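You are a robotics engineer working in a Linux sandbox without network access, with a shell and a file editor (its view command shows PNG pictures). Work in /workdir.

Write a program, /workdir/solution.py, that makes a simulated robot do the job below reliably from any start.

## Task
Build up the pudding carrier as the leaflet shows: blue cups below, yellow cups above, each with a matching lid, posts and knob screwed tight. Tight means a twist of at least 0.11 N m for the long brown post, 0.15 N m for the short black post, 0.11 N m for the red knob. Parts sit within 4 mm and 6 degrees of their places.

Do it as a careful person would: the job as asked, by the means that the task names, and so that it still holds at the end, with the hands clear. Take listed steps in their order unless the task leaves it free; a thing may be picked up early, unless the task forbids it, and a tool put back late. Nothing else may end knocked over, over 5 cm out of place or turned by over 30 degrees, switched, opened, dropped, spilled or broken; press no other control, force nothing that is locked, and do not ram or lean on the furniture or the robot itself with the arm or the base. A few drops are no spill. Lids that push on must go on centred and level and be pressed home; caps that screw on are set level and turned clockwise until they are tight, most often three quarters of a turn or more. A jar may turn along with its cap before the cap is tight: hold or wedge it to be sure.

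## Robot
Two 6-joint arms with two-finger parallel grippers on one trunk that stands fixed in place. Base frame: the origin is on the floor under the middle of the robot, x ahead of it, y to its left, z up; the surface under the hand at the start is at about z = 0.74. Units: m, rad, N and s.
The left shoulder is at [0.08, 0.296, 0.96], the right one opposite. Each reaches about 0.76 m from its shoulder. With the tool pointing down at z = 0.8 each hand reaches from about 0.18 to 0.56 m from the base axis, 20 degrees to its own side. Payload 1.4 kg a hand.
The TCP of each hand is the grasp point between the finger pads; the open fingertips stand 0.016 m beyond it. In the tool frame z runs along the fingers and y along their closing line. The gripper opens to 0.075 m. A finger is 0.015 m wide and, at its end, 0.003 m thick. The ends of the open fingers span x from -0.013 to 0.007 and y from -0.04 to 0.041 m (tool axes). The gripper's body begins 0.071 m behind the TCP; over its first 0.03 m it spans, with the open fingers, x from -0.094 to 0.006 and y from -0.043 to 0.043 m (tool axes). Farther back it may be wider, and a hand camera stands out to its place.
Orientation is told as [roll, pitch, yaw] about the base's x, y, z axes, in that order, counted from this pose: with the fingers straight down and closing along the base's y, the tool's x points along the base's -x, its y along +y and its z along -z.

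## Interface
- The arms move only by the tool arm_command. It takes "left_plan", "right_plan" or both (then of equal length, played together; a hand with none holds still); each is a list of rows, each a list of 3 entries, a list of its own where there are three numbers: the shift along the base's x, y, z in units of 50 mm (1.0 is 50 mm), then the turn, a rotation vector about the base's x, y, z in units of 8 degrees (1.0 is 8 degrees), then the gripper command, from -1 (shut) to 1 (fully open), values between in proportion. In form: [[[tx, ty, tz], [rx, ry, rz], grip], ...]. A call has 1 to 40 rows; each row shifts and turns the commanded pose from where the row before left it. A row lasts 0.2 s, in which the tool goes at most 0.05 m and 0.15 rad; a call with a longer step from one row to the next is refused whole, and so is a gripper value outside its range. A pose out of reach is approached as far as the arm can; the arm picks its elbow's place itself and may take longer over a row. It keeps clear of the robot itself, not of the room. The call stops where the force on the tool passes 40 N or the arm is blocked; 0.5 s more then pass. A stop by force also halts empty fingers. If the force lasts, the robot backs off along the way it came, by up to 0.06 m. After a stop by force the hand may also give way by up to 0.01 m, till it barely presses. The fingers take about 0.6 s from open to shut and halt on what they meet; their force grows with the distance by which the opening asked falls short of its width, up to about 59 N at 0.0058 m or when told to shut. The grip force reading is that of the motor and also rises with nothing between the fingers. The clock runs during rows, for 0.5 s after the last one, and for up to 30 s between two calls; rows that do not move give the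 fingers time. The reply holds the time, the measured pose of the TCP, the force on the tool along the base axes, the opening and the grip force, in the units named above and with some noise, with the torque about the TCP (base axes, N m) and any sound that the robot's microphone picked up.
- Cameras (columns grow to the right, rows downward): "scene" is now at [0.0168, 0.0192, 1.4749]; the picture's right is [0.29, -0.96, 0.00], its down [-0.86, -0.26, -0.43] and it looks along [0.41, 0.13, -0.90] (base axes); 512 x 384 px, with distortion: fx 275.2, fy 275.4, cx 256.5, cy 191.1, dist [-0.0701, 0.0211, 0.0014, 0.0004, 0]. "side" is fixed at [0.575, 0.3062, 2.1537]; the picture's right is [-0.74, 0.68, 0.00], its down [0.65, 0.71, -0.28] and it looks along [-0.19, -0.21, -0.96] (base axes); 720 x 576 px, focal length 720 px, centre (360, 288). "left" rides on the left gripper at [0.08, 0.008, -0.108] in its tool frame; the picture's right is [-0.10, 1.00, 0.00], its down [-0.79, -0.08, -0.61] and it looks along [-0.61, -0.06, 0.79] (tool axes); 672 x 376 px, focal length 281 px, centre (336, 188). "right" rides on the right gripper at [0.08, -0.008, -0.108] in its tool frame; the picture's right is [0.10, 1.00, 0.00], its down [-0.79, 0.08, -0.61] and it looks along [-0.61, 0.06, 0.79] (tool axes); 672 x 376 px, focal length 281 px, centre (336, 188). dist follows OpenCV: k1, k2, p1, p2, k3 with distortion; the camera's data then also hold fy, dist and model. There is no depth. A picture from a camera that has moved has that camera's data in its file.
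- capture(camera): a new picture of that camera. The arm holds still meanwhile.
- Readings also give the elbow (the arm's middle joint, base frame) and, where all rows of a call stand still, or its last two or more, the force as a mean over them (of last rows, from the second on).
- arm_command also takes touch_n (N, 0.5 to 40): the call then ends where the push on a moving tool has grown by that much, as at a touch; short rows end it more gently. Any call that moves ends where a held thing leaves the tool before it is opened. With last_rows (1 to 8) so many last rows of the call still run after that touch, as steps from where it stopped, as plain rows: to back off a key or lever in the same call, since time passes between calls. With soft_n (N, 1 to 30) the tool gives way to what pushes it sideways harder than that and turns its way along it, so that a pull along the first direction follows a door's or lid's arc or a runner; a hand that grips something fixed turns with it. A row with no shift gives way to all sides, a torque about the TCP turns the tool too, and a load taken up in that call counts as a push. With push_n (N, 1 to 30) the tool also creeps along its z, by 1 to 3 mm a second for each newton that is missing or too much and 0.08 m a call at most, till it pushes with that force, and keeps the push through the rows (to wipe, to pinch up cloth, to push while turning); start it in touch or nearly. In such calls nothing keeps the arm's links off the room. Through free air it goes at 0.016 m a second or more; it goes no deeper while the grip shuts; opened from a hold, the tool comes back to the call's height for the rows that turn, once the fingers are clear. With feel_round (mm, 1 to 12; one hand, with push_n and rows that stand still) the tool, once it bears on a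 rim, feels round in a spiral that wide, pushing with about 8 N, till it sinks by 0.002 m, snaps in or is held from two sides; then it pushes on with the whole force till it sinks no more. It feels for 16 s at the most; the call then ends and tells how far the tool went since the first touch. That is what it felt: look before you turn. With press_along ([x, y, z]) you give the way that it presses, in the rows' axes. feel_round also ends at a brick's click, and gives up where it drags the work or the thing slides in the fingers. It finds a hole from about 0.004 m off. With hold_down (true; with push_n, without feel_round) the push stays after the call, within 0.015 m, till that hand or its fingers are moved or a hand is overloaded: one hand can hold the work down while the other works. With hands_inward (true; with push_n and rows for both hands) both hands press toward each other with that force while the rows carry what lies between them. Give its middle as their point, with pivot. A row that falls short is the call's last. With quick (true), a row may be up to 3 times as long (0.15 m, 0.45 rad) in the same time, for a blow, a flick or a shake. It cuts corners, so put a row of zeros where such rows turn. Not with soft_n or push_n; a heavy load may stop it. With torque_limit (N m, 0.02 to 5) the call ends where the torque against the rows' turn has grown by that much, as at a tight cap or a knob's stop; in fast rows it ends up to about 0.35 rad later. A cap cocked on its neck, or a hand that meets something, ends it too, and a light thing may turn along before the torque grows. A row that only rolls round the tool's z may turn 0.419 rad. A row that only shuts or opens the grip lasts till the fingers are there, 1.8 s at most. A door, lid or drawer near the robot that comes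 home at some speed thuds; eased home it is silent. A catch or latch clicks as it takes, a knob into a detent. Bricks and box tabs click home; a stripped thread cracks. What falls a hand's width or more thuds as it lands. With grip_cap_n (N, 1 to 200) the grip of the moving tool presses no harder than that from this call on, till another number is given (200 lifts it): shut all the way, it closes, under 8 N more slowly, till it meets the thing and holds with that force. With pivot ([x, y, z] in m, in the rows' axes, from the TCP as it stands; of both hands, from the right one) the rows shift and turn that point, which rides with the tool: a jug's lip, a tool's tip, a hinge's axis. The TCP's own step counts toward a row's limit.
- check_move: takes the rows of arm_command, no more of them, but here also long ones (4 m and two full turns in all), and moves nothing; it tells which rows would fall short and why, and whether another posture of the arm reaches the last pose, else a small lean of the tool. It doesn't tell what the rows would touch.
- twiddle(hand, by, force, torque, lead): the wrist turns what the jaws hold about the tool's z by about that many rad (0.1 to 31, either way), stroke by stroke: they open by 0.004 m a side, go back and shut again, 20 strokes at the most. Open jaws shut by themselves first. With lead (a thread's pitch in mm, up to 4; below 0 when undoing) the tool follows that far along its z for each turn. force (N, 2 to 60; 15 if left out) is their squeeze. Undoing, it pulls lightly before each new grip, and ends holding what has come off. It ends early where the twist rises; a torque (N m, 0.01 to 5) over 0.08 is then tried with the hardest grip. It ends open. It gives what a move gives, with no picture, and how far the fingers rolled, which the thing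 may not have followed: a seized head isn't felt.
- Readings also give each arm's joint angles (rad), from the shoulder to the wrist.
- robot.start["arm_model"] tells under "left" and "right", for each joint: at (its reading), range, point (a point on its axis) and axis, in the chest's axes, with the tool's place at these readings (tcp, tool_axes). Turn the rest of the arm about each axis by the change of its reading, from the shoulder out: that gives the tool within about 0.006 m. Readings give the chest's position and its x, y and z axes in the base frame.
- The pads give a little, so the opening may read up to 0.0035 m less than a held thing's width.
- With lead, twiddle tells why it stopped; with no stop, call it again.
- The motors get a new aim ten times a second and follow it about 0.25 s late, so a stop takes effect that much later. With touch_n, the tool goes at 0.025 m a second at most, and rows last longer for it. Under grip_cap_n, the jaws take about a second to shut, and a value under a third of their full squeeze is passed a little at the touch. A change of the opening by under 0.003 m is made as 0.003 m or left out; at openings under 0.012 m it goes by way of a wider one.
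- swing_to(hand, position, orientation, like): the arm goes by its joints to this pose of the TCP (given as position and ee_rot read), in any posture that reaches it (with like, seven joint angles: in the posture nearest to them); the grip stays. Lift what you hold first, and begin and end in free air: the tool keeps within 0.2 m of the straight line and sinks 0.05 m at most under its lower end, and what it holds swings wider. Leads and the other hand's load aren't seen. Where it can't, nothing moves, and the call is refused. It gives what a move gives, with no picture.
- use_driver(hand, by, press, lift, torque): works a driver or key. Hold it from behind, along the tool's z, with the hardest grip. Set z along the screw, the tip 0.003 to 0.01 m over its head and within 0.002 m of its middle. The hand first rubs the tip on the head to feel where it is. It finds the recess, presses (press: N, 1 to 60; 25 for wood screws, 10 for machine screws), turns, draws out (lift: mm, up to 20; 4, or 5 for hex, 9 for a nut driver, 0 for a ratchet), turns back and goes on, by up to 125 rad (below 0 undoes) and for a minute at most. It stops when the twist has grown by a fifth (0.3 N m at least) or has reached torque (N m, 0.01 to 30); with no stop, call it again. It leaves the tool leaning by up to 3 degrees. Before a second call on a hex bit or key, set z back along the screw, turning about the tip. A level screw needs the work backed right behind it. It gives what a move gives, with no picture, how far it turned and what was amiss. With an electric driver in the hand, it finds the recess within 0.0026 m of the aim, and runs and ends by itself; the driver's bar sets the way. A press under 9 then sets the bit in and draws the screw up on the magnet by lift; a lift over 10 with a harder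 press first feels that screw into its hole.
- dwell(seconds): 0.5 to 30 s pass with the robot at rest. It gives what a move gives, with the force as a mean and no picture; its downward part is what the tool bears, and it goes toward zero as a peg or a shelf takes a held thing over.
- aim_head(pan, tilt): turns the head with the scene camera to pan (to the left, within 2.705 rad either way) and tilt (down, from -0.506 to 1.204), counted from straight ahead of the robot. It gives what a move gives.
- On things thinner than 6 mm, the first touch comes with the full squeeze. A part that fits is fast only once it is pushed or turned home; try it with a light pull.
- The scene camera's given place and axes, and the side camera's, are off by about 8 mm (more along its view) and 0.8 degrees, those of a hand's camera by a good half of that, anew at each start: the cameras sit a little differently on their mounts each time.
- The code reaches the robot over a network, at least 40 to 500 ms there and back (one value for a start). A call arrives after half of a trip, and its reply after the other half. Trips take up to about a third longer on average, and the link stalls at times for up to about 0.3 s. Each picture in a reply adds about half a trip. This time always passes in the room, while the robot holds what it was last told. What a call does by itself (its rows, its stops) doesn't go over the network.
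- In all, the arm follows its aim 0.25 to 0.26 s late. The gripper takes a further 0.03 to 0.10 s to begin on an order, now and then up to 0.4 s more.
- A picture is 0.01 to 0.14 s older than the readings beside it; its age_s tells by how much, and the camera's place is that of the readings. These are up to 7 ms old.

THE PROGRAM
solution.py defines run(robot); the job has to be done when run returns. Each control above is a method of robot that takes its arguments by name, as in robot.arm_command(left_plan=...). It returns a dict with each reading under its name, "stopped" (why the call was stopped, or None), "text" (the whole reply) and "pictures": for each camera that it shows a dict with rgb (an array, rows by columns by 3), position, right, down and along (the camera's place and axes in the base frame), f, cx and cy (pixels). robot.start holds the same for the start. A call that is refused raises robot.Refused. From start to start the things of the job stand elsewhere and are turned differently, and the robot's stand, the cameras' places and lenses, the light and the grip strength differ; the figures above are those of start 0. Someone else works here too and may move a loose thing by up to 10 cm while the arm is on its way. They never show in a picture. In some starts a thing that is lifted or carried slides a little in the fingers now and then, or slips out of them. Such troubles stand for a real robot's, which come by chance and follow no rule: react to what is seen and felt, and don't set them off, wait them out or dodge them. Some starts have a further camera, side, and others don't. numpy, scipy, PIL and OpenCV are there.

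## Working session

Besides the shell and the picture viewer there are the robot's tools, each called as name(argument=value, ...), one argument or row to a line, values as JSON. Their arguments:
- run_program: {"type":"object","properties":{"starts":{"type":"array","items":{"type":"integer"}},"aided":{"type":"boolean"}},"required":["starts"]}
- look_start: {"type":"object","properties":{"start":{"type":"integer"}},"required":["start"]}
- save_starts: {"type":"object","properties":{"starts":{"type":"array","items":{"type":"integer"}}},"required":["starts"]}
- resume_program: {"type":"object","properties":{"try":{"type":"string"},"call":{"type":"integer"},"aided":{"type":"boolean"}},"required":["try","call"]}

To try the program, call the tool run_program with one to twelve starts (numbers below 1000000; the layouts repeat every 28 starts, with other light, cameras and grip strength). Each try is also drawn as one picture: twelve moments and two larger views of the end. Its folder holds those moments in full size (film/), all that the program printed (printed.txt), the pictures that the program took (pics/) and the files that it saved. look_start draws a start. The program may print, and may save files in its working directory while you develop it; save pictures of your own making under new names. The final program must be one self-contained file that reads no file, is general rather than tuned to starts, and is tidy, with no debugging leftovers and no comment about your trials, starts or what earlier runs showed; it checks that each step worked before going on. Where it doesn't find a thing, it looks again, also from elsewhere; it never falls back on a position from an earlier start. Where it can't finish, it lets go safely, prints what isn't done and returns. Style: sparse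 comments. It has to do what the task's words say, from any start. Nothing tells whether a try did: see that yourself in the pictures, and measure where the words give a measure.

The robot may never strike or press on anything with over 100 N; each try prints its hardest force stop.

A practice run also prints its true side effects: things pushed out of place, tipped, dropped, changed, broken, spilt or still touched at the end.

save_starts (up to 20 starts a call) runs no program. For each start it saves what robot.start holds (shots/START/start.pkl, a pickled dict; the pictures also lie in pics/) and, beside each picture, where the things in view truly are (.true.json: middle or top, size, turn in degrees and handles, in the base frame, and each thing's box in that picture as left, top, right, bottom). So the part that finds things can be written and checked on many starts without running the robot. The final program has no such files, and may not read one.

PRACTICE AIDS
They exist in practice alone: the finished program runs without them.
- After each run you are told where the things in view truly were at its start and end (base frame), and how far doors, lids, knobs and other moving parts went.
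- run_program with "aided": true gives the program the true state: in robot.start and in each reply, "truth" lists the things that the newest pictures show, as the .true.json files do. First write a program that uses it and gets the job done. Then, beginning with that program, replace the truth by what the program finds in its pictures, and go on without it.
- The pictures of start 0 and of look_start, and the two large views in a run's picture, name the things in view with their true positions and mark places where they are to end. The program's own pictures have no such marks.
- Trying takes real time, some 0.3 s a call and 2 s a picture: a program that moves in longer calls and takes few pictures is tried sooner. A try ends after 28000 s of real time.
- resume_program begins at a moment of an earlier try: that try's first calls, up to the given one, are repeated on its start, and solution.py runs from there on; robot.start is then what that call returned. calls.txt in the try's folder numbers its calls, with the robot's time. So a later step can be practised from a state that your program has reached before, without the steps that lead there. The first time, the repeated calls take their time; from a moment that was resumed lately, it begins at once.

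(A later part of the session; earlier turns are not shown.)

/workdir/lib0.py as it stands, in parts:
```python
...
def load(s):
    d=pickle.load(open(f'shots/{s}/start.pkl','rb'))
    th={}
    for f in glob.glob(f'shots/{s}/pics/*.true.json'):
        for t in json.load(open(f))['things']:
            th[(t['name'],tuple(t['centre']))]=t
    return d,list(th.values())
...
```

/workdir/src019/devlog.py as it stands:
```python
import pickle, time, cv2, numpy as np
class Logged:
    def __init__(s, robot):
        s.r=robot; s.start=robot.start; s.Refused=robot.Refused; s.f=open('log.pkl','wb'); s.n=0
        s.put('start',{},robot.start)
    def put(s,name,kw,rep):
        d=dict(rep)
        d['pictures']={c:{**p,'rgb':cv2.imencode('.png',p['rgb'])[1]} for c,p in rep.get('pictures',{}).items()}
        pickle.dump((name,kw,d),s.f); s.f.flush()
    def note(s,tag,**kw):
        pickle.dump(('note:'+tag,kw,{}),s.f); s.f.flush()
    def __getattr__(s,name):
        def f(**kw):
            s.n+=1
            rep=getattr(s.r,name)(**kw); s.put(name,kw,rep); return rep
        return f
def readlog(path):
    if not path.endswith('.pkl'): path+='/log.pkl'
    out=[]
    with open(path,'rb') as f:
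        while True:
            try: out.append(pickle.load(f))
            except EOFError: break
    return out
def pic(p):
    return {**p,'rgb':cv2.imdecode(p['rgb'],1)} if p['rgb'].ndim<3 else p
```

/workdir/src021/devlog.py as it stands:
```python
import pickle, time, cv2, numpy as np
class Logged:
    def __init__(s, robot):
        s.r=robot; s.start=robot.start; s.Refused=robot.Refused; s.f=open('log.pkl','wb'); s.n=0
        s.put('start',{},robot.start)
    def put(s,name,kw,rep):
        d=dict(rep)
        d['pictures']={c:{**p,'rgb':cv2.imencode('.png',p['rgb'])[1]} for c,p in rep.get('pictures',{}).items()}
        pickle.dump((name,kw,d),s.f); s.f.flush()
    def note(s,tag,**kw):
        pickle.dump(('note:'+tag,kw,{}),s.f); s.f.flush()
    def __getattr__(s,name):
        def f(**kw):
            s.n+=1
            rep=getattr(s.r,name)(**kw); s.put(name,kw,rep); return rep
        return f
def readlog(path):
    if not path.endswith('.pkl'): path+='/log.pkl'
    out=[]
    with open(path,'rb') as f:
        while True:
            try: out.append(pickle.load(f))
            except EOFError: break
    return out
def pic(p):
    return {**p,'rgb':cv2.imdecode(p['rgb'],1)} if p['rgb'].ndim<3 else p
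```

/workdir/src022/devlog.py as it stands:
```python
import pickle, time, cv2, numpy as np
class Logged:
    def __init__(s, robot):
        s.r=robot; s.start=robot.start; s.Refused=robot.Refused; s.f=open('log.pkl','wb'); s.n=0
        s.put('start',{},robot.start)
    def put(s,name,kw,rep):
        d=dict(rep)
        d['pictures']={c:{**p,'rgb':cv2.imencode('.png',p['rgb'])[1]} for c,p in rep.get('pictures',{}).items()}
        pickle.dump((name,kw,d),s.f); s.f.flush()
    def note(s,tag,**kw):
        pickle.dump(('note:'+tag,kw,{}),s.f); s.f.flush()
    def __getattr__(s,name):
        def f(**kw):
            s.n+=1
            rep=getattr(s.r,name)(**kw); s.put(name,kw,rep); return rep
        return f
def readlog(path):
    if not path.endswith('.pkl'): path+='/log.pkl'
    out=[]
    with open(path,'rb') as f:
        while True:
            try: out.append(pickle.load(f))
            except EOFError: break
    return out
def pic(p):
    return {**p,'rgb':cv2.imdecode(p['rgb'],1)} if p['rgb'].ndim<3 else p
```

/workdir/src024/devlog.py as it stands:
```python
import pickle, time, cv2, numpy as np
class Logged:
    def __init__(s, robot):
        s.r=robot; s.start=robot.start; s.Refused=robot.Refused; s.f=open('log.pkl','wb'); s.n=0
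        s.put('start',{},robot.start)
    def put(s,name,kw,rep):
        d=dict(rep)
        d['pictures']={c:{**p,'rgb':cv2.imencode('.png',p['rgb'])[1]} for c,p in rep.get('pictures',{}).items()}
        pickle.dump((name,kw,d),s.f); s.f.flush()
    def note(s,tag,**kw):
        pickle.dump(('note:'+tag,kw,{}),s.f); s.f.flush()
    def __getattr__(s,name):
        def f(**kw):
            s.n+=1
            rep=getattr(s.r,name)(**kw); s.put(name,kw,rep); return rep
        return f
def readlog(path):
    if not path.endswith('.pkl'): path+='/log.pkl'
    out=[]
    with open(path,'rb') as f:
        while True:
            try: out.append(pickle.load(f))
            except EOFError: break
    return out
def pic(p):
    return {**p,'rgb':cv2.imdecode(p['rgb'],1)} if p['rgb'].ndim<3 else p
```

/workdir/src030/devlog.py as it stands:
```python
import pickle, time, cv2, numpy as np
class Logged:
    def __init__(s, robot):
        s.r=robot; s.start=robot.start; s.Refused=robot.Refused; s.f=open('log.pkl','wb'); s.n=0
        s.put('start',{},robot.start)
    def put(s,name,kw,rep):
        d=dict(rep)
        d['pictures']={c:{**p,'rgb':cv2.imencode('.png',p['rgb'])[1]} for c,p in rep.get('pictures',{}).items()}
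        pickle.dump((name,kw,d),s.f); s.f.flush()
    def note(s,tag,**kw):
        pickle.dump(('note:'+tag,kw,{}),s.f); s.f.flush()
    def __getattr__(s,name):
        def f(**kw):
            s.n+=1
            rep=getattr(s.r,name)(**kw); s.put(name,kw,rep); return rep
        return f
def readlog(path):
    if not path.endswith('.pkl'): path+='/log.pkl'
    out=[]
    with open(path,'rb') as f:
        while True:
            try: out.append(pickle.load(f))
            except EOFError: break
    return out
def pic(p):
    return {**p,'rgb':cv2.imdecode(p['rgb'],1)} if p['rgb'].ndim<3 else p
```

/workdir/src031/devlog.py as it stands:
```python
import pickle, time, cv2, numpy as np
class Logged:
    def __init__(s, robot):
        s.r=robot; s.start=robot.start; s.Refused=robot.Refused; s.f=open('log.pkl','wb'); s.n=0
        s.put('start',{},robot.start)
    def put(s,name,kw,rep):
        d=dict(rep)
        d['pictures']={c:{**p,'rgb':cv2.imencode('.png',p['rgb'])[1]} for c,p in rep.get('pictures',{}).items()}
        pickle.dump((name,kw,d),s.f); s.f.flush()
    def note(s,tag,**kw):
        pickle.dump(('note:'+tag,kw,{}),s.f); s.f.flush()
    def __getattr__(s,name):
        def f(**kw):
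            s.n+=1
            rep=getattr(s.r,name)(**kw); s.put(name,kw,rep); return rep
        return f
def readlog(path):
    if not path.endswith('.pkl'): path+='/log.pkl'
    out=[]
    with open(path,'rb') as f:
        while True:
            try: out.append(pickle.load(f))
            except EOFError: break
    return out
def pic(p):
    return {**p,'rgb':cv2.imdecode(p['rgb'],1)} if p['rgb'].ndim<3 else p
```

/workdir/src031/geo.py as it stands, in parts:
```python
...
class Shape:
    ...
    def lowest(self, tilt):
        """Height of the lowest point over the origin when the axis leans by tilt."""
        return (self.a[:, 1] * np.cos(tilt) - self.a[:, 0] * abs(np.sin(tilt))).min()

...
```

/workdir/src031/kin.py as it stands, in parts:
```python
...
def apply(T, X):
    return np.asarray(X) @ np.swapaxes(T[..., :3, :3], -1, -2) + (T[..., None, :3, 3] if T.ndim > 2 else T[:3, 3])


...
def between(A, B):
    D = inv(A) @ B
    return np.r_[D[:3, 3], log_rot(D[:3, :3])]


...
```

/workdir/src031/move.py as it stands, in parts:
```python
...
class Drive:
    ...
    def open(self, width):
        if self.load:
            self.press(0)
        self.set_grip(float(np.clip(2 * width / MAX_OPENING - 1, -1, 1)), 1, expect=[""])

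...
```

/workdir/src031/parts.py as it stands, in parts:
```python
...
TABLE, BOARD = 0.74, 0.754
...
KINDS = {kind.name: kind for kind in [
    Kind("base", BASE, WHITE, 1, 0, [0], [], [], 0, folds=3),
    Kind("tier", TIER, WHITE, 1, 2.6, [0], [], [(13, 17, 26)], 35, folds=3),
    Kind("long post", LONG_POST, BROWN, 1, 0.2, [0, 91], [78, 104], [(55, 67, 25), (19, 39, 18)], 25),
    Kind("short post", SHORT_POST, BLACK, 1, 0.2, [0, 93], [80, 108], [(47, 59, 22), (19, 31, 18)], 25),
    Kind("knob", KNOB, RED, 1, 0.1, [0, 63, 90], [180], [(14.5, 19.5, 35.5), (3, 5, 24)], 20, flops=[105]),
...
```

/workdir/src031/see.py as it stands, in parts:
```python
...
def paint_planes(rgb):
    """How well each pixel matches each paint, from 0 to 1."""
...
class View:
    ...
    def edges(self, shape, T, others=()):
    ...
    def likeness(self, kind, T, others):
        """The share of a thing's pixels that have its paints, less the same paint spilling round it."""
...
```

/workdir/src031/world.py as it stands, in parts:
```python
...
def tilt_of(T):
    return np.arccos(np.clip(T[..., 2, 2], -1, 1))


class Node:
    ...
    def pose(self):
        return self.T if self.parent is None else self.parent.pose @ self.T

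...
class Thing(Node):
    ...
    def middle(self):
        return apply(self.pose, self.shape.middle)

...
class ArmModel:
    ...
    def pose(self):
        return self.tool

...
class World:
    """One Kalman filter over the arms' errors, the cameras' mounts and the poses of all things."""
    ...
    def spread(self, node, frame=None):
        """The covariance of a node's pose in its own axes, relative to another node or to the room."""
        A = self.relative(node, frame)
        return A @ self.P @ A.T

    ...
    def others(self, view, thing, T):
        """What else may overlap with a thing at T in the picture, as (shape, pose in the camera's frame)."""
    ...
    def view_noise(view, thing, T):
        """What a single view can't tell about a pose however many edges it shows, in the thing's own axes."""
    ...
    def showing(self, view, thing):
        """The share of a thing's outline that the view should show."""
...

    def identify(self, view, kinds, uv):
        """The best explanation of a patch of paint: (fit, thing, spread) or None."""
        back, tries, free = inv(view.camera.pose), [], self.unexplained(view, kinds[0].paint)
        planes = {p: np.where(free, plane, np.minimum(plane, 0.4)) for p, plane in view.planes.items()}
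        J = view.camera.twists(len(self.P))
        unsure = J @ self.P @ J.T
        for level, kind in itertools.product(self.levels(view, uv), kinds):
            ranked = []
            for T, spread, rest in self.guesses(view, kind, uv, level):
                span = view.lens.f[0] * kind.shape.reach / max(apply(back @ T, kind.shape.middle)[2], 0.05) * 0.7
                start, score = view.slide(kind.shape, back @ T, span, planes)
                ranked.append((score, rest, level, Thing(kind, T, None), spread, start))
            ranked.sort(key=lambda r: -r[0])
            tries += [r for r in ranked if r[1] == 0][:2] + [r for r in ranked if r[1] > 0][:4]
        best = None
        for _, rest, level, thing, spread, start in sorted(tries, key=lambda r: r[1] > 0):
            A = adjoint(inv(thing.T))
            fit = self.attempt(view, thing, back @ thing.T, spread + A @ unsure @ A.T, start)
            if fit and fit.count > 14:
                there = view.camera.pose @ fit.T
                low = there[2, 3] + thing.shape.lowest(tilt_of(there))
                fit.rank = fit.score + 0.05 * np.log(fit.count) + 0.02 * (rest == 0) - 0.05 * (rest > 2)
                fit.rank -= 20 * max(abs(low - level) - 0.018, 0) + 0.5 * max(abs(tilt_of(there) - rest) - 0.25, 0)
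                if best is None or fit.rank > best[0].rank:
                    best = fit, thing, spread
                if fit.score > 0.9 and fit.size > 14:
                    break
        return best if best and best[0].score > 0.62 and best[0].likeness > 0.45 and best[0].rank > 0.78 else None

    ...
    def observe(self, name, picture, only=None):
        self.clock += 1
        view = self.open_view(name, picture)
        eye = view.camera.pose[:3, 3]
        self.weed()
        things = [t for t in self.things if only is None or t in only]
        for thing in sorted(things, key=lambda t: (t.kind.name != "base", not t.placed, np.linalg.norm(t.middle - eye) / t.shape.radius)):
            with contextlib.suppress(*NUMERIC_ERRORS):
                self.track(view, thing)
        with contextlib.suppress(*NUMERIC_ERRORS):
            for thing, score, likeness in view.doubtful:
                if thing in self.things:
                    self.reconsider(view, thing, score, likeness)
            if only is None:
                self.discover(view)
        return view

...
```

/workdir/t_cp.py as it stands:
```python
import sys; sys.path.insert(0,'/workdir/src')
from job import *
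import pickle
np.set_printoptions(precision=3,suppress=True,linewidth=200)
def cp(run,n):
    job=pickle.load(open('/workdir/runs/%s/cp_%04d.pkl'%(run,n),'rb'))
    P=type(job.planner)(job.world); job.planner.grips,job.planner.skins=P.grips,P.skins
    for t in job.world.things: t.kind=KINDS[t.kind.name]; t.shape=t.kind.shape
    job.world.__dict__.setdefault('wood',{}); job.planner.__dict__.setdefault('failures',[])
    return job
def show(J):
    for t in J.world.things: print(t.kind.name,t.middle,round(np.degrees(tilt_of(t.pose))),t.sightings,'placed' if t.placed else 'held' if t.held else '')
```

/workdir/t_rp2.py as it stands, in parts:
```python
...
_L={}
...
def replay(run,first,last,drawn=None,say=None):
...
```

View /workdir/v/m.png

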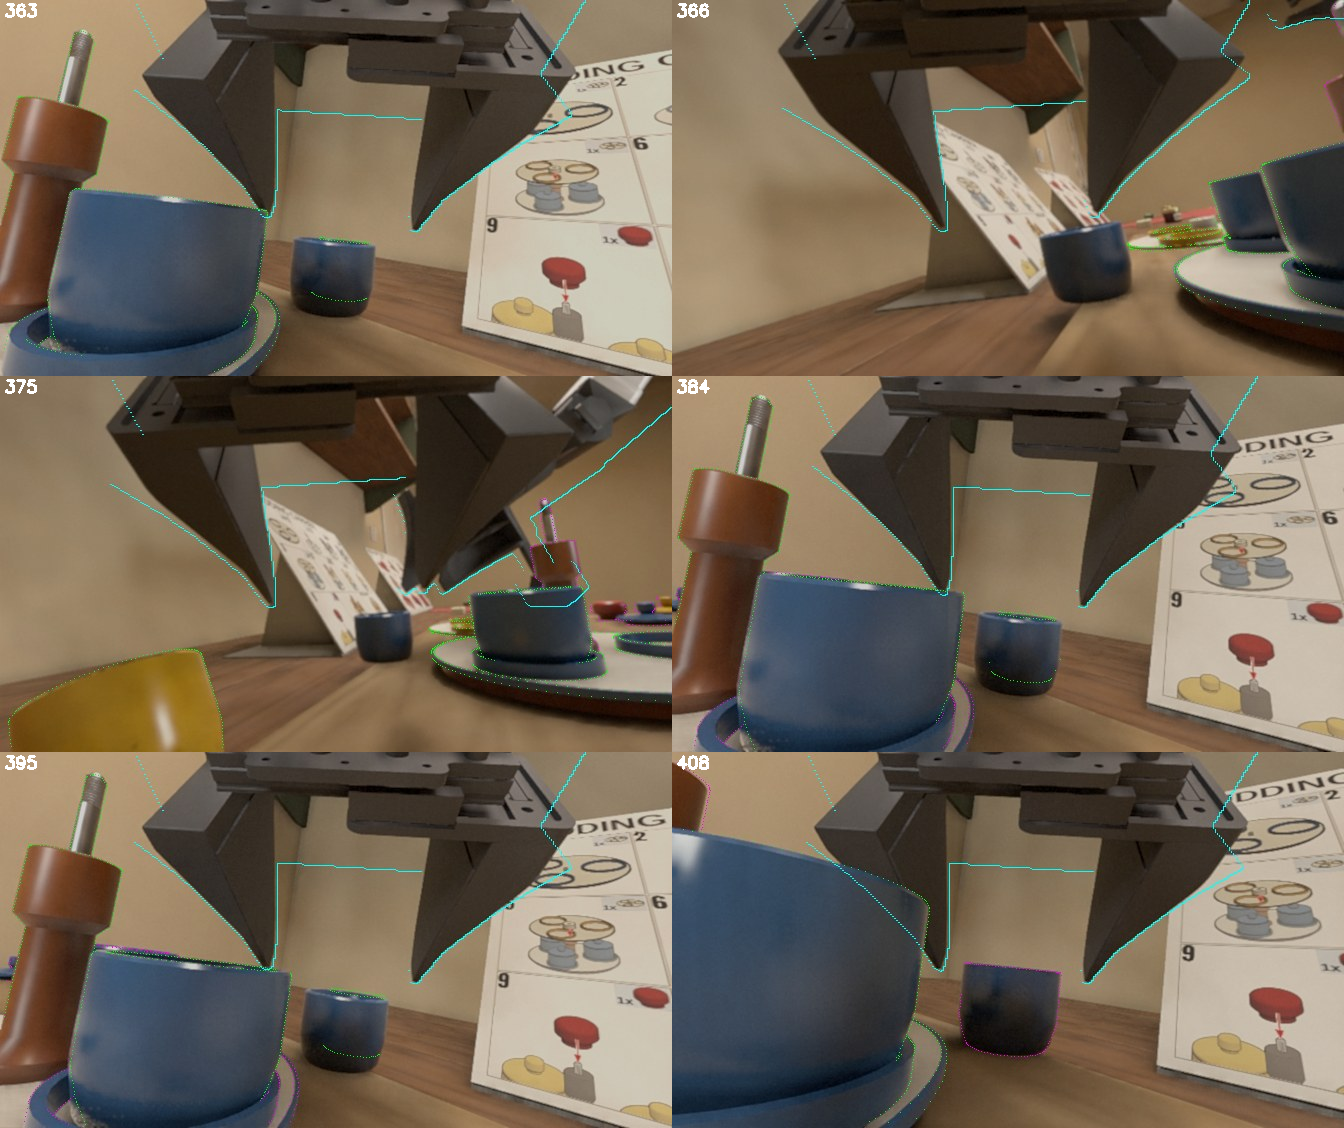

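```bash
cd /workdir && cat > t.py <<'EOF'
from t_rp2 import *
import world, time
oa=world.World.attempt; orc=world.World.reconsider; otr=world.World.track; oid=world.World.identify
def tr(self,view,thing):
    if thing.kind.name==NAME and thing.loose or thing.held:
        sh=self.showing(view,thing)
        if sh>0.3:
            prior=inv(view.camera.pose)@thing.pose
            f=oa(self,view,thing,prior,self.spread(thing,view.camera))
            print('  track',thing.kind.name,thing.middle,'show %.2f'%sh,f and 'score %.2f share %.2f like %.2f n %.0f size %.0f'%(f.score,f.share,f.likeness,f.count,f.size), 'L0 %.2f'%view.likeness(thing.kind,prior,self.others(view,thing,prior)))
    otr(self,view,thing)
def idf(self,view,kinds,uv):
    b=oid(self,view,kinds,uv)
    if b: f=b[0]; print('  identify',b[1].kind.name,apply(view.camera.pose@f.T,b[1].shape.middle),'score %.2f share %.2f like %.2f n %.0f rank %.2f'%(f.score,f.share,f.likeness,f.count,f.rank))
    return b
def rc(self,view,thing,score,likeness):
    print('  reconsider',thing.kind.name,thing.middle,'%.2f %.2f'%(score,likeness),thing.sightings); orc(self,view,thing,score,likeness)
world.World.track=tr; world.World.identify=idf; world.World.reconsider=rc
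def hook(n,W,view):
    print(n); pickle.dump(view.rgb,open('v/rgb_%s_%d.pkl'%(s,n),'wb'))
NAME=sys.argv[1]
for a in sys.argv[2:]:
    r,s,f,l=a.split(':'); print('==',s); replay(r+'_start'+s,int(f),int(l),hook)
EOF
timeout 560 python t.py "blue cup" 031:281:359:411 2>&1 | tail -70
```

```text
== 281
  track blue cup [0.659 0.027 0.774] show 1.00 score 0.50 share 0.48 like 0.54 n 60 size 40 L0 0.54
  reconsider blue cup [0.659 0.027 0.774] 0.50 0.54 32
  identify blue cup [0.697 0.049 0.774] score 0.65 share 0.65 like 0.64 n 43 rank 0.85
363
  track blue cup [0.697 0.05  0.774] show 1.00 score 0.02 share 0.03 like 0.01 n 68 size 41 L0 0.01
  reconsider blue cup [0.697 0.05  0.774] 0.02 0.01 1
366
Setback: the blue cup has gone from its place
  identify blue cup [0.665 0.024 0.772] score 0.72 share 0.70 like 0.76 n 74 rank 0.96
368
  track blue cup [0.659 0.028 0.775] show 0.82 score 0.85 share 0.83 like 0.89 n 60 size 23 L0 0.89
371
  track blue cup [0.66  0.027 0.775] show 1.00 score 0.52 share 0.49 like 0.59 n 71 size 40 L0 0.59
  reconsider blue cup [0.66  0.027 0.775] 0.52 0.59 2
  identify blue cup [0.703 0.058 0.772] score 0.72 share 0.69 like 0.76 n 38 rank 0.85
373
  track blue cup [0.702 0.057 0.772] show 1.00 score -0.01 share 0.00 like -0.02 n 20 size 28 L0 -0.02
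  reconsider blue cup [0.702 0.057 0.772] -0.01 -0.02 1
  reconsider blue lid [ 0.399 -0.189  0.767] 0.38 0.61 13
  reconsider knob [ 0.415 -0.249  0.766] 0.44 0.60 3
375
Setback: the blue cup can't be gripped where it lies
  identify blue cup [0.664 0.023 0.772] score 0.70 share 0.67 like 0.76 n 76 rank 0.94
378
  track blue cup [0.658 0.027 0.775] show 0.81 score 0.88 share 0.87 like 0.89 n 60 size 23 L0 0.90
381
  track blue cup [0.659 0.026 0.775] show 1.00 score 0.52 share 0.49 like 0.58 n 64 size 40 L0 0.58
  reconsider blue cup [0.659 0.026 0.775] 0.52 0.58 2
  identify blue cup [0.683 0.039 0.774] score 0.62 share 0.59 like 0.69 n 47 rank 0.84
384
  track blue cup [0.685 0.04  0.774] show 1.00 score 0.35 share 0.37 like 0.33 n 82 size 40 L0 -0.02
  reconsider blue cup [0.685 0.04  0.774] 0.35 -0.02 1
387
Setback: the blue cup has gone from its place
  identify blue cup [0.664 0.024 0.772] score 0.71 share 0.69 like 0.76 n 74 rank 0.95
389
  track blue cup [0.659 0.027 0.775] show 0.87 score 0.83 share 0.80 like 0.88 n 63 size 23 L0 0.89
392
  track blue cup [0.659 0.027 0.775] show 1.00 score 0.54 share 0.51 like 0.58 n 64 size 40 L0 0.58
  reconsider blue cup [0.659 0.027 0.775] 0.54 0.58 2
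  identify blue cup [0.692 0.042 0.774] score 0.63 share 0.60 like 0.68 n 45 rank 0.84
395
  track blue cup [0.695 0.044 0.774] show 1.00 score 0.05 share 0.07 like 0.03 n 59 size 41 L0 0.02
  reconsider blue cup [0.695 0.044 0.774] 0.05 0.02 1
399
Setback: the blue cup has gone from its place
  identify blue cup [0.662 0.026 0.774] score 0.68 share 0.65 like 0.76 n 76 rank 0.92
401
  track blue cup [0.659 0.028 0.775] show 0.75 score 0.85 share 0.83 like 0.90 n 58 size 23 L0 0.90
404
  track blue cup [0.66  0.027 0.775] show 1.00 score 0.53 share 0.51 like 0.58 n 64 size 40 L0 0.57
  reconsider blue cup [0.66  0.027 0.775] 0.53 0.57 2
406
  track blue cup [0.66  0.027 0.775] show 1.00 score 0.28 share 0.28 like 0.30 n 93 size 47 L0 0.30
  reconsider blue cup [0.66  0.027 0.775] 0.28 0.30 2
408
```

```bash
cd /workdir && cat > t2.py <<'EOF'
import sys; sys.path.insert(0,'src')
from see import *; import pickle
rows=[]
for n in (363,366,408):
    rgb=pickle.load(open('v/rgb_281_%d.pkl'%n,'rb'))[::-1,::-1]; P=paint_planes(np.ascontiguousarray(rgb))
    c=(slice(180,340),slice(240,480))
    g=lambda p:np.repeat(P[p][c][...,None],3,2)*255
    rows.append(np.hstack([np.clip(rgb[c]*1.8,0,255),g(BLUE),g(BLACK)]))
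    x={363:333,366:415,408:340}[n]
    print(n,[rgb[y,x].round().astype(int).tolist() for y in range(215,330,9)])
cv2.imwrite('v/m.png',cv2.resize(np.vstack(rows)[...,::-1].astype(np.uint8),None,fx=1.8,fy=1.8))
EOF
python t2.py
```

```text
363 [[131, 106, 75], [130, 107, 74], [129, 106, 75], [65, 74, 93], [33, 41, 57], [32, 36, 45], [28, 28, 32], [23, 23, 25], [14, 17, 19], [10, 9, 12], [11, 8, 7], [7, 5, 3], [65, 48, 29]]
366 [[202, 176, 155], [168, 136, 120], [24, 26, 31], [23, 25, 29], [22, 22, 23], [20, 20, 20], [16, 16, 16], [17, 15, 13], [17, 15, 11], [11, 9, 6], [72, 54, 33], [109, 82, 51], [118, 87, 54]]
408 [[59, 54, 54], [25, 29, 40], [26, 28, 33], [27, 25, 24], [21, 18, 14], [18, 14, 10], [12, 10, 9], [7, 6, 4], [7, 6, 4], [6, 4, 4], [34, 21, 11], [48, 31, 17], [54, 35, 19]]
```

View /workdir/v/m.png

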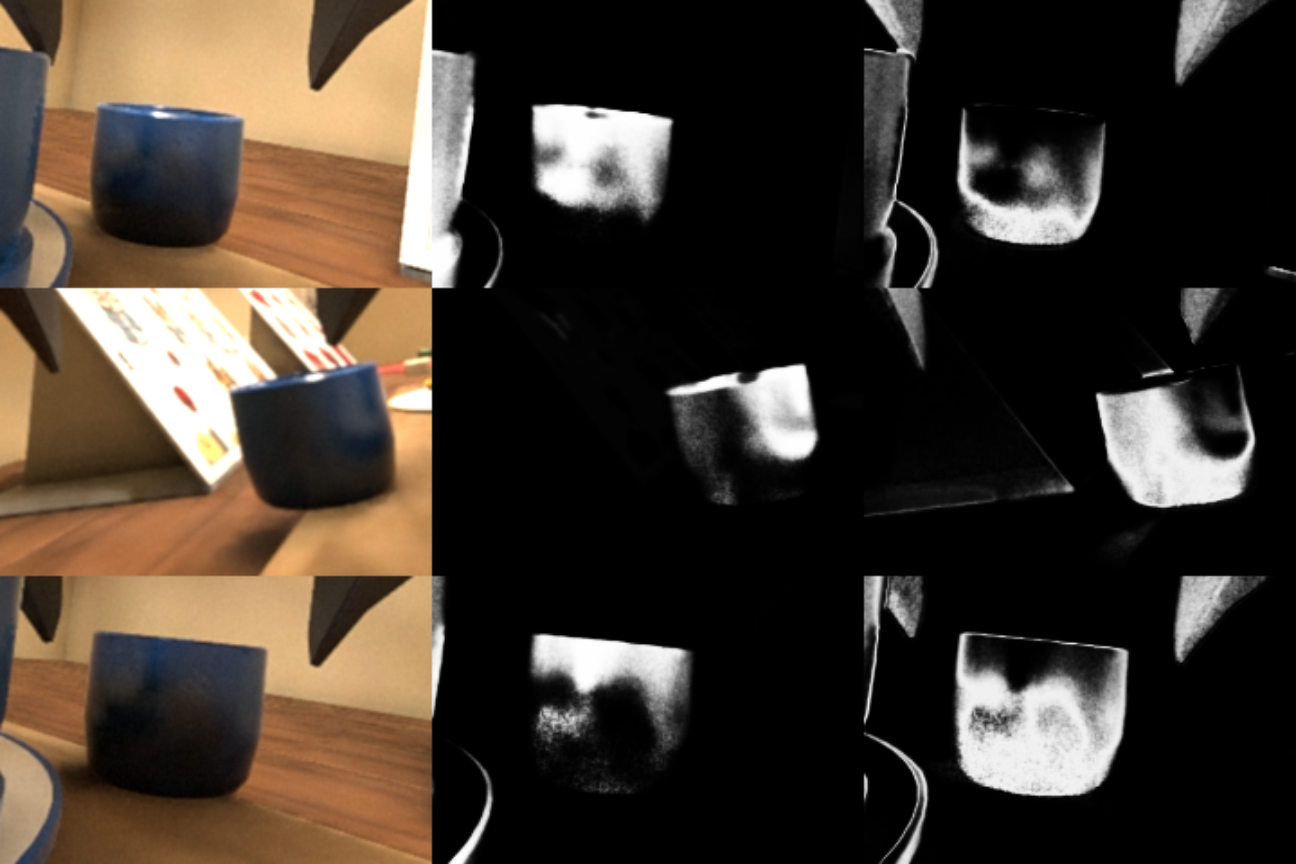

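```bash
cd /workdir && cat > t_sh.py <<'EOF'
from t_rp2 import *
import world, copy
oa=world.World.attempt; otr=world.World.track
out=[]
def tr(self,view,thing):
    if thing.kind.name in ('blue cup','blue lid','base') and thing.sightings>1:
        sh=self.showing(view,thing)
        if sh>0.3:
            prior=inv(view.camera.pose)@thing.pose; S=self.spread(thing,view.camera); row=[]
            for k in (0,.45,.7):
                v=copy.copy(view); v.planes={**view.planes,BLUE:view.planes[BLUE]+k*view.planes[BLACK]}
                f=oa(self,v,thing,prior,S)
                if f is None: break
                d=between(prior,f.T); N=S+self.view_noise(view,thing,f.T)
                hit=f.edges.trust*f.edges.weight
                row.append((f.score,f.share,f.likeness,f.size,np.linalg.norm(apply(f.T,thing.shape.middle)-apply(prior,thing.shape.middle))*1000,np.sqrt((hit*np.minimum(f.miss**2,2)).sum()/(hit.sum()+1e-6))))
            else: out.append((s,thing.kind.name,'held' if thing.held else 'placed' if thing.placed else 'loose',row))
    otr(self,view,thing)
world.World.track=tr
for a in sys.argv[2:]:
    r,s,f,l=a.split(':'); replay(r+'_start'+s,int(f),int(l))
pickle.dump(out,open(sys.argv[1],'wb'))
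EOF
(timeout 550 python t_sh.py v/sh1.pkl 031:281:292:520 031:289:250:420 031:307:250:420 > o1.txt 2>&1 &) ; timeout 550 python t_sh.py v/sh2.pkl 031:284:338:500 031:301:250:420 031:305:250:420 031:288:250:400 > o2.txt 2>&1; sleep 20; cat o1.txt o2.txt | tail; ls v/sh*
```

```text
Setback: the left arm stopped: stopped in row 5 (left hand): the held thing left the tool; the commanded pose is now the measured one
Setback: the blue cup has gone from its place
Setback: the blue cup can't be gripped where it lies
Setback: the blue cup has gone from its place
Setback: the blue cup has gone from its place
Setback: the grip missed the yellow cup
Setback: the tier doesn't sit in its place
Setback: the short post has gone from its place
v/sh1.pkl
v/sh2.pkl
```

```bash
cd /workdir && cat > t2.py <<'EOF'
import pickle, numpy as np
np.set_printoptions(precision=3,suppress=True,linewidth=200)
D=pickle.load(open('v/sh1.pkl','rb'))+pickle.load(open('v/sh2.pkl','rb'))
for name in ('blue cup','blue lid','base'):
  for st in ('loose','held','placed'):
    A=np.array([d[3] for d in D if d[1]==name and d[2]==st])
    if not len(A): continue
    A=A[A[:,0,3]>12]
    print(name,st,len(A))
    for k in range(3):
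        a=A[:,k]; ok=(A[:,:,0]>.55).all(1)
        print('   score q05 %.2f q25 %.2f med %.2f  <.55: %d  like %.2f  shift med %.2f q90 %.2f  rms %.3f'%(*np.quantile(a[:,0],[.05,.25,.5]),(a[:,0]<.55).sum(),np.median(a[:,2]),*np.quantile(a[ok,4],[.5,.9]),a[ok,5].mean()))
EOF
python t2.py
```

```text
blue cup loose 85
   score q05 0.51 q25 0.59 med 0.74  <.55: 13  like 0.76  shift med 0.77 q90 1.96  rms 0.565
   score q05 0.65 q25 0.76 med 0.80  <.55: 0  like 0.81  shift med 0.85 q90 1.84  rms 0.551
   score q05 0.68 q25 0.79 med 0.83  <.55: 0  like 0.84  shift med 0.91 q90 1.93  rms 0.548
blue cup held 62
   score q05 0.57 q25 0.65 med 0.70  <.55: 3  like 0.75  shift med 0.62 q90 1.35  rms 0.621
   score q05 0.66 q25 0.73 med 0.77  <.55: 1  like 0.75  shift med 0.56 q90 1.25  rms 0.596
   score q05 0.65 q25 0.74 med 0.77  <.55: 1  like 0.75  shift med 0.52 q90 1.18  rms 0.582
blue cup placed 295
   score q05 0.50 q25 0.69 med 0.77  <.55: 28  like 0.75  shift med 0.70 q90 1.56  rms 0.552
   score q05 0.53 q25 0.72 med 0.78  <.55: 22  like 0.75  shift med 0.67 q90 1.54  rms 0.538
   score q05 0.52 q25 0.71 med 0.78  <.55: 22  like 0.75  shift med 0.69 q90 1.59  rms 0.531
blue lid loose 172
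   score q05 0.61 q25 0.73 med 0.84  <.55: 6  like 0.90  shift med 1.83 q90 5.41  rms 0.624
   score q05 0.68 q25 0.79 med 0.85  <.55: 2  like 0.90  shift med 1.43 q90 4.64  rms 0.577
   score q05 0.71 q25 0.80 med 0.86  <.55: 0  like 0.91  shift med 1.35 q90 3.39  rms 0.553
blue lid held 65
   score q05 0.63 q25 0.75 med 0.81  <.55: 2  like 0.75  shift med 0.49 q90 1.50  rms 0.462
   score q05 0.65 q25 0.80 med 0.85  <.55: 0  like 0.75  shift med 0.54 q90 1.42  rms 0.441
   score q05 0.65 q25 0.79 med 0.85  <.55: 0  like 0.75  shift med 0.54 q90 1.24  rms 0.437
blue lid placed 172
   score q05 0.43 q25 0.81 med 0.84  <.55: 14  like 0.75  shift med 0.72 q90 1.64  rms 0.377
   score q05 0.65 q25 0.81 med 0.84  <.55: 5  like 0.75  shift med 0.71 q90 1.69  rms 0.375
   score q05 0.65 q25 0.81 med 0.85  <.55: 5  like 0.75  shift med 0.70 q90 1.65  rms 0.376
base loose 166
   score q05 0.56 q25 0.69 med 0.75  <.55: 7  like 0.77  shift med 0.73 q90 1.89  rms 0.531
   score q05 0.62 q25 0.73 med 0.79  <.55: 4  like 0.81  shift med 0.79 q90 1.92  rms 0.494
   score q05 0.63 q25 0.73 med 0.80  <.55: 4  like 0.83  shift med 0.83 q90 1.95  rms 0.480
```

```bash
cd /workdir && cat > t.py <<'EOF'
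from t_rp2 import *
import t_rp2, world, time
def hook(n,W,view):
    rep=t_rp2._L[run][n][2]; tr=[t for t in rep.get('truth',[]) if NAME.split()[0] in t['name'] and NAME.split()[-1] in t['name']]
    for t in W.of(NAME):
        b=W.of('base')[0]
        print(n,'held' if t.held else 'loose','+' if t.seen_at==W.clock else '-',t.middle*1000,'tilt %.1f'%np.degrees(tilt_of(t.pose)),'low %.1f'%((t.pose[2,3]+t.shape.lowest(tilt_of(t.pose))-BOARD)*1000),np.sqrt(np.diag(W.spread(t)))*1000,[(x.get('middle'),x.get('yaw')) for x in tr][:1], t.fit and '%.2f'%t.fit.score)
NAME=sys.argv[1]
for a in sys.argv[2:]:
    r,s,f,l=a.split(':'); run=r+'_start'+s; print('==',s); replay(run,int(f),int(l),hook)
EOF
timeout 560 python t.py "long post" 031:284:42:160 2>&1 | tail -70 | cut -c1-220
```

```text
== 284
46 loose + [642.881 -67.146 755.93 ] tilt 102.3 low -14.5 [1.016 3.394 4.133 9.933 5.832 0.   ] [(None, 169.0)] 0.80
48 loose + [642.859 -67.034 755.966] tilt 102.3 low -14.4 [0.986 3.38  4.126 9.332 5.219 0.   ] [(None, 169.0)] 0.82
52 held + [643.158 -66.678 786.328] tilt 102.7 low 15.8 [ 1.071  3.397  4.197 20.416 19.965  1.064] [(None, 170.0)] 0.89
54 held + [ 395.893 -194.899  788.613] tilt 91.3 low 21.7 [ 1.043  3.521  3.523 19.239 19.055  2.818] [(None, -178.0)] 0.88
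56 held + [ 392.28  -195.499  769.947] tilt 91.0 low 2.8 [ 1.074  3.506  3.485 18.382 18.213  2.878] [(None, -178.0)] 0.86
61 loose + [ 388.285 -195.176  762.492] tilt 94.2 low -5.3 [ 1.192  3.441  3.558 11.097  8.322  2.825] [(None, -179.0)] 0.77
64 loose + [ 388.17  -194.871  762.268] tilt 94.3 low -5.6 [1.147 3.424 3.467 9.54  7.2   2.794] [(None, -179.0)] 0.69
66 loose + [ 387.96  -195.107  762.36 ] tilt 94.3 low -5.5 [1.103 3.407 3.399 9.339 6.638 2.757] [(None, -179.0)] 0.72
70 held + [ 387.347 -195.669  798.286] tilt 94.2 low 30.5 [ 1.135  3.42   3.45  20.411 19.662  3.156] [(None, -178.0)] 0.88
72 held + [ 397.418 -195.422  788.628] tilt 91.1 low 21.6 [ 0.994  3.433  3.453 19.154 18.656  3.358] [(None, 174.0)] 0.87
74 held + [ 395.646 -195.087  773.164] tilt 91.0 low 6.0 [ 0.985  3.43   3.424 18.182 17.823  3.394] [(None, 174.0)] 0.86
79 loose + [ 394.483 -194.978  762.664] tilt 93.8 low -5.0 [ 1.113  3.424  3.505 10.674  7.844  3.586] [(None, -178.0)] 0.78
82 loose + [ 394.43  -194.839  762.535] tilt 93.8 low -5.2 [1.076 3.409 3.443 9.443 7.259 3.572] [(None, -178.0)] 0.69
84 loose + [ 394.501 -195.183  762.699] tilt 93.8 low -5.0 [1.04  3.403 3.392 9.34  6.833 3.566] [(None, -178.0)] 0.73
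88 held + [ 390.733 -194.396  798.419] tilt 93.9 low 30.7 [ 1.07   3.414  3.441 20.569 19.662  3.834] [(None, -178.0)] 0.85
90 held + [ 395.761 -194.89   789.979] tilt 91.4 low 23.1 [ 0.983  3.414  3.425 19.409 18.704  4.088] [(None, 176.0)] 0.86
92 held + [ 395.019 -195.162  773.433] tilt 90.8 low 6.1 [ 0.982  3.407  3.407 18.532 17.937  4.142] [(None, 175.0)] 0.86
97 loose + [ 393.214 -194.028  762.699] tilt 93.8 low -5.0 [ 1.12   3.385  3.482 10.556  7.651  4.311] [(None, -179.0)] 0.81
100 loose + [ 393.19  -194.202  762.637] tilt 93.8 low -5.1 [1.087 3.376 3.422 9.308 7.108 4.305] [(None, -179.0)] 0.67
102 loose + [ 393.222 -194.526  762.792] tilt 93.8 low -4.9 [1.057 3.371 3.379 9.215 6.849 4.293] [(None, -179.0)] 0.72
106 held + [ 394.778 -193.737  796.869] tilt 93.7 low 29.2 [ 1.069  3.38   3.448 20.569 19.674  4.526] [(None, -179.0)] 0.85
108 held + [ 397.928 -193.435  791.238] tilt 91.0 low 24.1 [ 0.954  3.401  3.416 19.474 18.738  4.77 ] [(None, 175.0)] 0.86
110 held + [ 394.663 -194.575  773.375] tilt 91.0 low 6.2 [ 0.983  3.393  3.385 18.583 17.957  4.822] [(None, 175.0)] 0.85
115 loose + [ 394.084 -194.342  762.997] tilt 93.7 low -4.7 [ 1.11   3.39   3.485 11.144  8.102  4.934] [(None, -178.0)] 0.79
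118 loose + [ 394.698 -193.874  762.899] tilt 93.6 low -4.7 [1.069 3.36  3.317 8.502 7.487 4.926] [(None, -178.0)] 0.84
120 loose + [ 395.016 -193.496  762.85 ] tilt 93.5 low -4.7 [1.057 3.344 3.302 7.822 7.147 4.921] [(None, -178.0)] 0.80
124 held + [ 393.875 -194.448  797.667] tilt 89.4 low 29.1 [ 1.39   3.367  3.322  8.299 11.475  5.293] [(None, -178.0)] 0.78
Setback: the right arm has run into something
  diverged at 126 capture arm_command
```

```bash
cd /workdir && python - <<'EOF'
import cv2,numpy as np
ims=[cv2.resize(cv2.imread('runs/031_start284/o/%04d.jpg'%n)[130:330,200:470],None,fx=1.7,fy=1.7,interpolation=cv2.INTER_CUBIC) for n in (56,61,64,66,118,120)]
cv2.imwrite('v/m.png',np.vstack([np.hstack(ims[:3]),np.hstack(ims[3:])]))
EOF
python - <<'EOF'
import sys; sys.path.insert(0,'/workdir/src')
from devlog import *
L=[r for r in readlog('/workdir/runs/031_start284') if not r[0].startswith('note')]
for n in (46,52,54,56,61,64,66,79,118): print(n,[t for t in L[n][2]['truth'] if 'long' in t['name']])
EOF
```

```text
46 [{'name': 'long brown post', 'centre': [0.645, -0.062, 0.757], 'size': [0.028, 0.028, 0.104], 'yaw': 169.0, 'tilt': 102, 'foot_top_z': [0.727, 0.786]}]
52 [{'name': 'long brown post', 'centre': [0.645, -0.061, 0.787], 'size': [0.028, 0.028, 0.104], 'yaw': 170.0, 'tilt': 103, 'foot_top_z': [0.757, 0.816]}]
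54 [{'name': 'long brown post', 'centre': [0.399, -0.192, 0.789], 'size': [0.028, 0.028, 0.104], 'yaw': -178.0, 'tilt': 91, 'foot_top_z': [0.768, 0.81]}]
56 [{'name': 'long brown post', 'centre': [0.396, -0.193, 0.77], 'size': [0.028, 0.028, 0.104], 'yaw': -178.0, 'tilt': 91, 'foot_top_z': [0.75, 0.791]}]
61 [{'name': 'long brown post', 'centre': [0.393, -0.193, 0.767], 'size': [0.028, 0.028, 0.104], 'yaw': -179.0, 'tilt': 90, 'foot_top_z': [0.748, 0.785]}]
64 [{'name': 'long brown post', 'centre': [0.393, -0.193, 0.767], 'size': [0.028, 0.028, 0.104], 'yaw': -179.0, 'tilt': 90, 'foot_top_z': [0.748, 0.785]}]
66 [{'name': 'long brown post', 'centre': [0.393, -0.193, 0.767], 'size': [0.028, 0.028, 0.104], 'yaw': -179.0, 'tilt': 90, 'foot_top_z': [0.748, 0.785]}]
79 [{'name': 'long brown post', 'centre': [0.4, -0.193, 0.767], 'size': [0.028, 0.028, 0.104], 'yaw': -178.0, 'tilt': 90, 'foot_top_z': [0.748, 0.785]}]
118 [{'name': 'long brown post', 'centre': [0.399, -0.192, 0.767], 'size': [0.028, 0.028, 0.104], 'yaw': -178.0, 'tilt': 90, 'foot_top_z': [0.748, 0.785]}]
```

View /workdir/v/m.png

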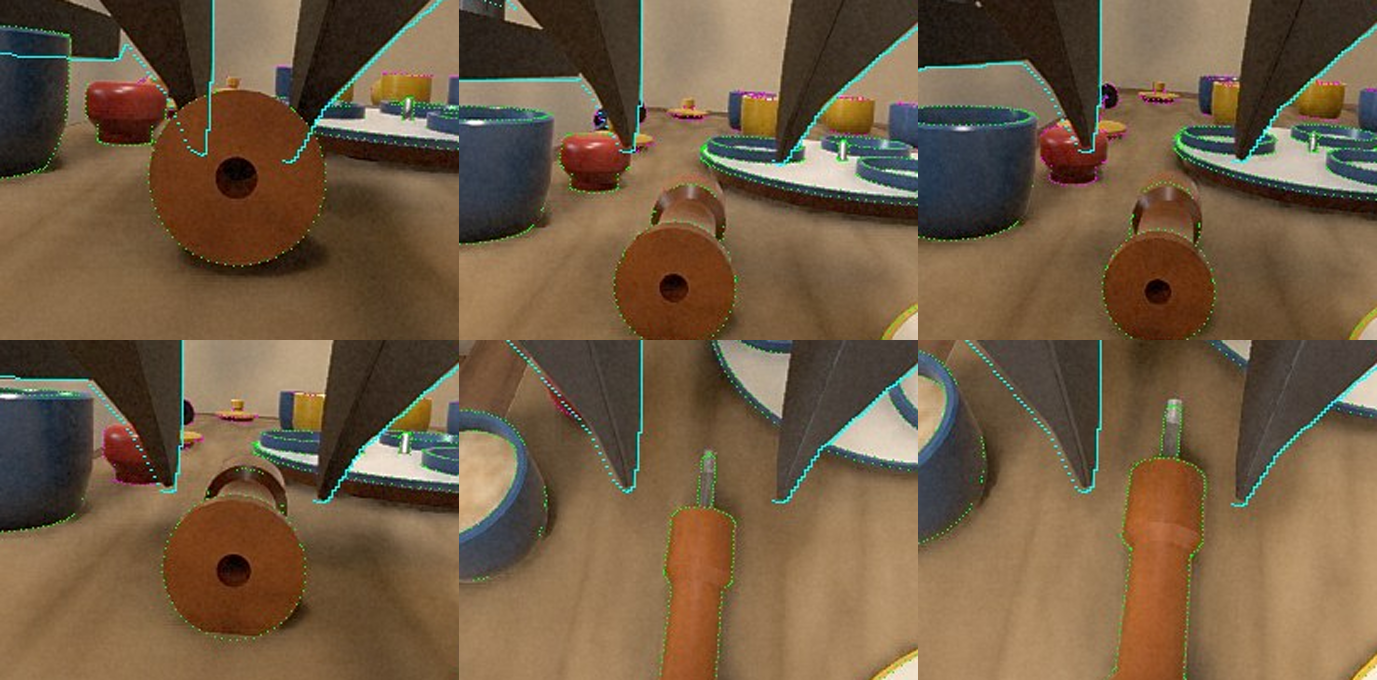

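```bash
cd /workdir && python - <<'EOF'
import glob, json, collections
C=collections.defaultdict(collections.Counter)
for s in range(28):
    seen=set()
    for f in glob.glob('shots/%d/pics/*.true.json'%s)+glob.glob('shots/%d/*.true.json'%s):
        d=json.load(open(f)); d=d if isinstance(d,list) else d.get('things',d)
        for t in d:
            c=t.get('centre') or t.get('middle')
            if c is None: continue
            key=(t['name'],tuple(c))
            if key in seen: continue
            seen.add(key)
            if t.get('tilt',0)>5: C[t['name'].split()[-1] if 'post' not in t['name'] else t['name']][(t['tilt'],c[2])]+=1
for k,v in C.items(): print(k,sorted(v.items()))
import sys; sys.path.insert(0,'src')
from parts import *
for k in KINDS.values():
    print(k.name,[(round(np.degrees(l)),round(BOARD-k.shape.lowest(l)+np.cos(l)*k.shape.middle[2],4)) for l in k.leans])
EOF
grep -n "def unit" -A4 src/kin.py; grep -n "def lowest" -A4 src/geo.py;  grep -n "def box_distance" -A6 src/*.py; grep -n "^import\|^from" src/kin.py src/geo.py src/body.py
```

```text
lid [((32, 0.762), 3), ((33, 0.762), 3), ((34, 0.762), 2), ((35, 0.762), 4), ((36, 0.762), 1), ((37, 0.762), 3), ((39, 0.763), 1), ((40, 0.763), 3), ((41, 0.763), 2)]
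long brown post [((75, 0.767), 1), ((78, 0.764), 1), ((84, 0.767), 1), ((88, 0.767), 1), ((90, 0.753), 4), ((90, 0.767), 8), ((91, 0.753), 1), ((91, 0.766), 1), ((91, 0.767), 6), ((102, 0.757), 1), ((103, 0.757), 1)]
short black post [((80, 0.764), 2), ((84, 0.765), 1), ((92, 0.766), 3), ((93, 0.766), 13), ((106, 0.758), 2), ((107, 0.758), 1), ((109, 0.759), 1), ((112, 0.76), 1)]
cup [((25, 0.768), 1), ((26, 0.768), 1), ((26, 0.769), 7), ((27, 0.769), 6), ((28, 0.769), 6), ((29, 0.769), 1), ((31, 0.769), 1), ((31, 0.77), 1), ((79, 0.767), 3), ((88, 0.767), 4), ((90, 0.767), 1)]
knob [((63, 0.756), 3), ((180, 0.753), 1)]
base [(0, np.float64(0.7665))]
tier [(0, np.float64(0.764))]
long post [(0, np.float64(0.806)), (91, np.float64(0.7672))]
short post [(0, np.float64(0.792)), (93, np.float64(0.7663))]
knob [(0, np.float64(0.7668)), (63, np.float64(0.7705)), (90, np.float64(0.7717))]
blue cup [(0, np.float64(0.775)), (88, np.float64(0.7812))]
yellow cup [(0, np.float64(0.775)), (88, np.float64(0.7812))]
blue lid [(0, np.float64(0.767))]
yellow lid [(0, np.float64(0.767))]
22:def unit(v):
23-    v = np.asarray(v, float)
24-    return v / np.maximum(np.linalg.norm(v, axis=-1, keepdims=True), 1e-12)
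25-
26-
38:    def lowest(self, tilt):
39-        """Height of the lowest point over the origin when the axis leans by tilt."""
40-        return (self.a[:, 1] * np.cos(tilt) - self.a[:, 0] * abs(np.sin(tilt))).min()
41-
42-    def distance(self, X):
src/geo.py:149:def box_distance(X, low, high):
src/geo.py-150-    d = np.maximum(low - X, X - high)
src/geo.py-151-    return np.linalg.norm(np.maximum(d, 0), axis=-1) + np.minimum(d.max(-1), 0)
src/geo.py-152-
src/geo.py-153-
src/geo.py-154-class Lens:
src/geo.py-155-    def __init__(self, picture):
src/kin.py:1:import contextlib
src/kin.py:2:import itertools
src/kin.py:4:import numpy as np
src/kin.py:5:import cv2
src/kin.py:6:from scipy.spatial.transform import Rotation
src/geo.py:1:from kin import *
src/geo.py:2:from scipy.spatial import ConvexHull
src/geo.py:3:from scipy.spatial.distance import cdist
src/body.py:1:from parts import *
```

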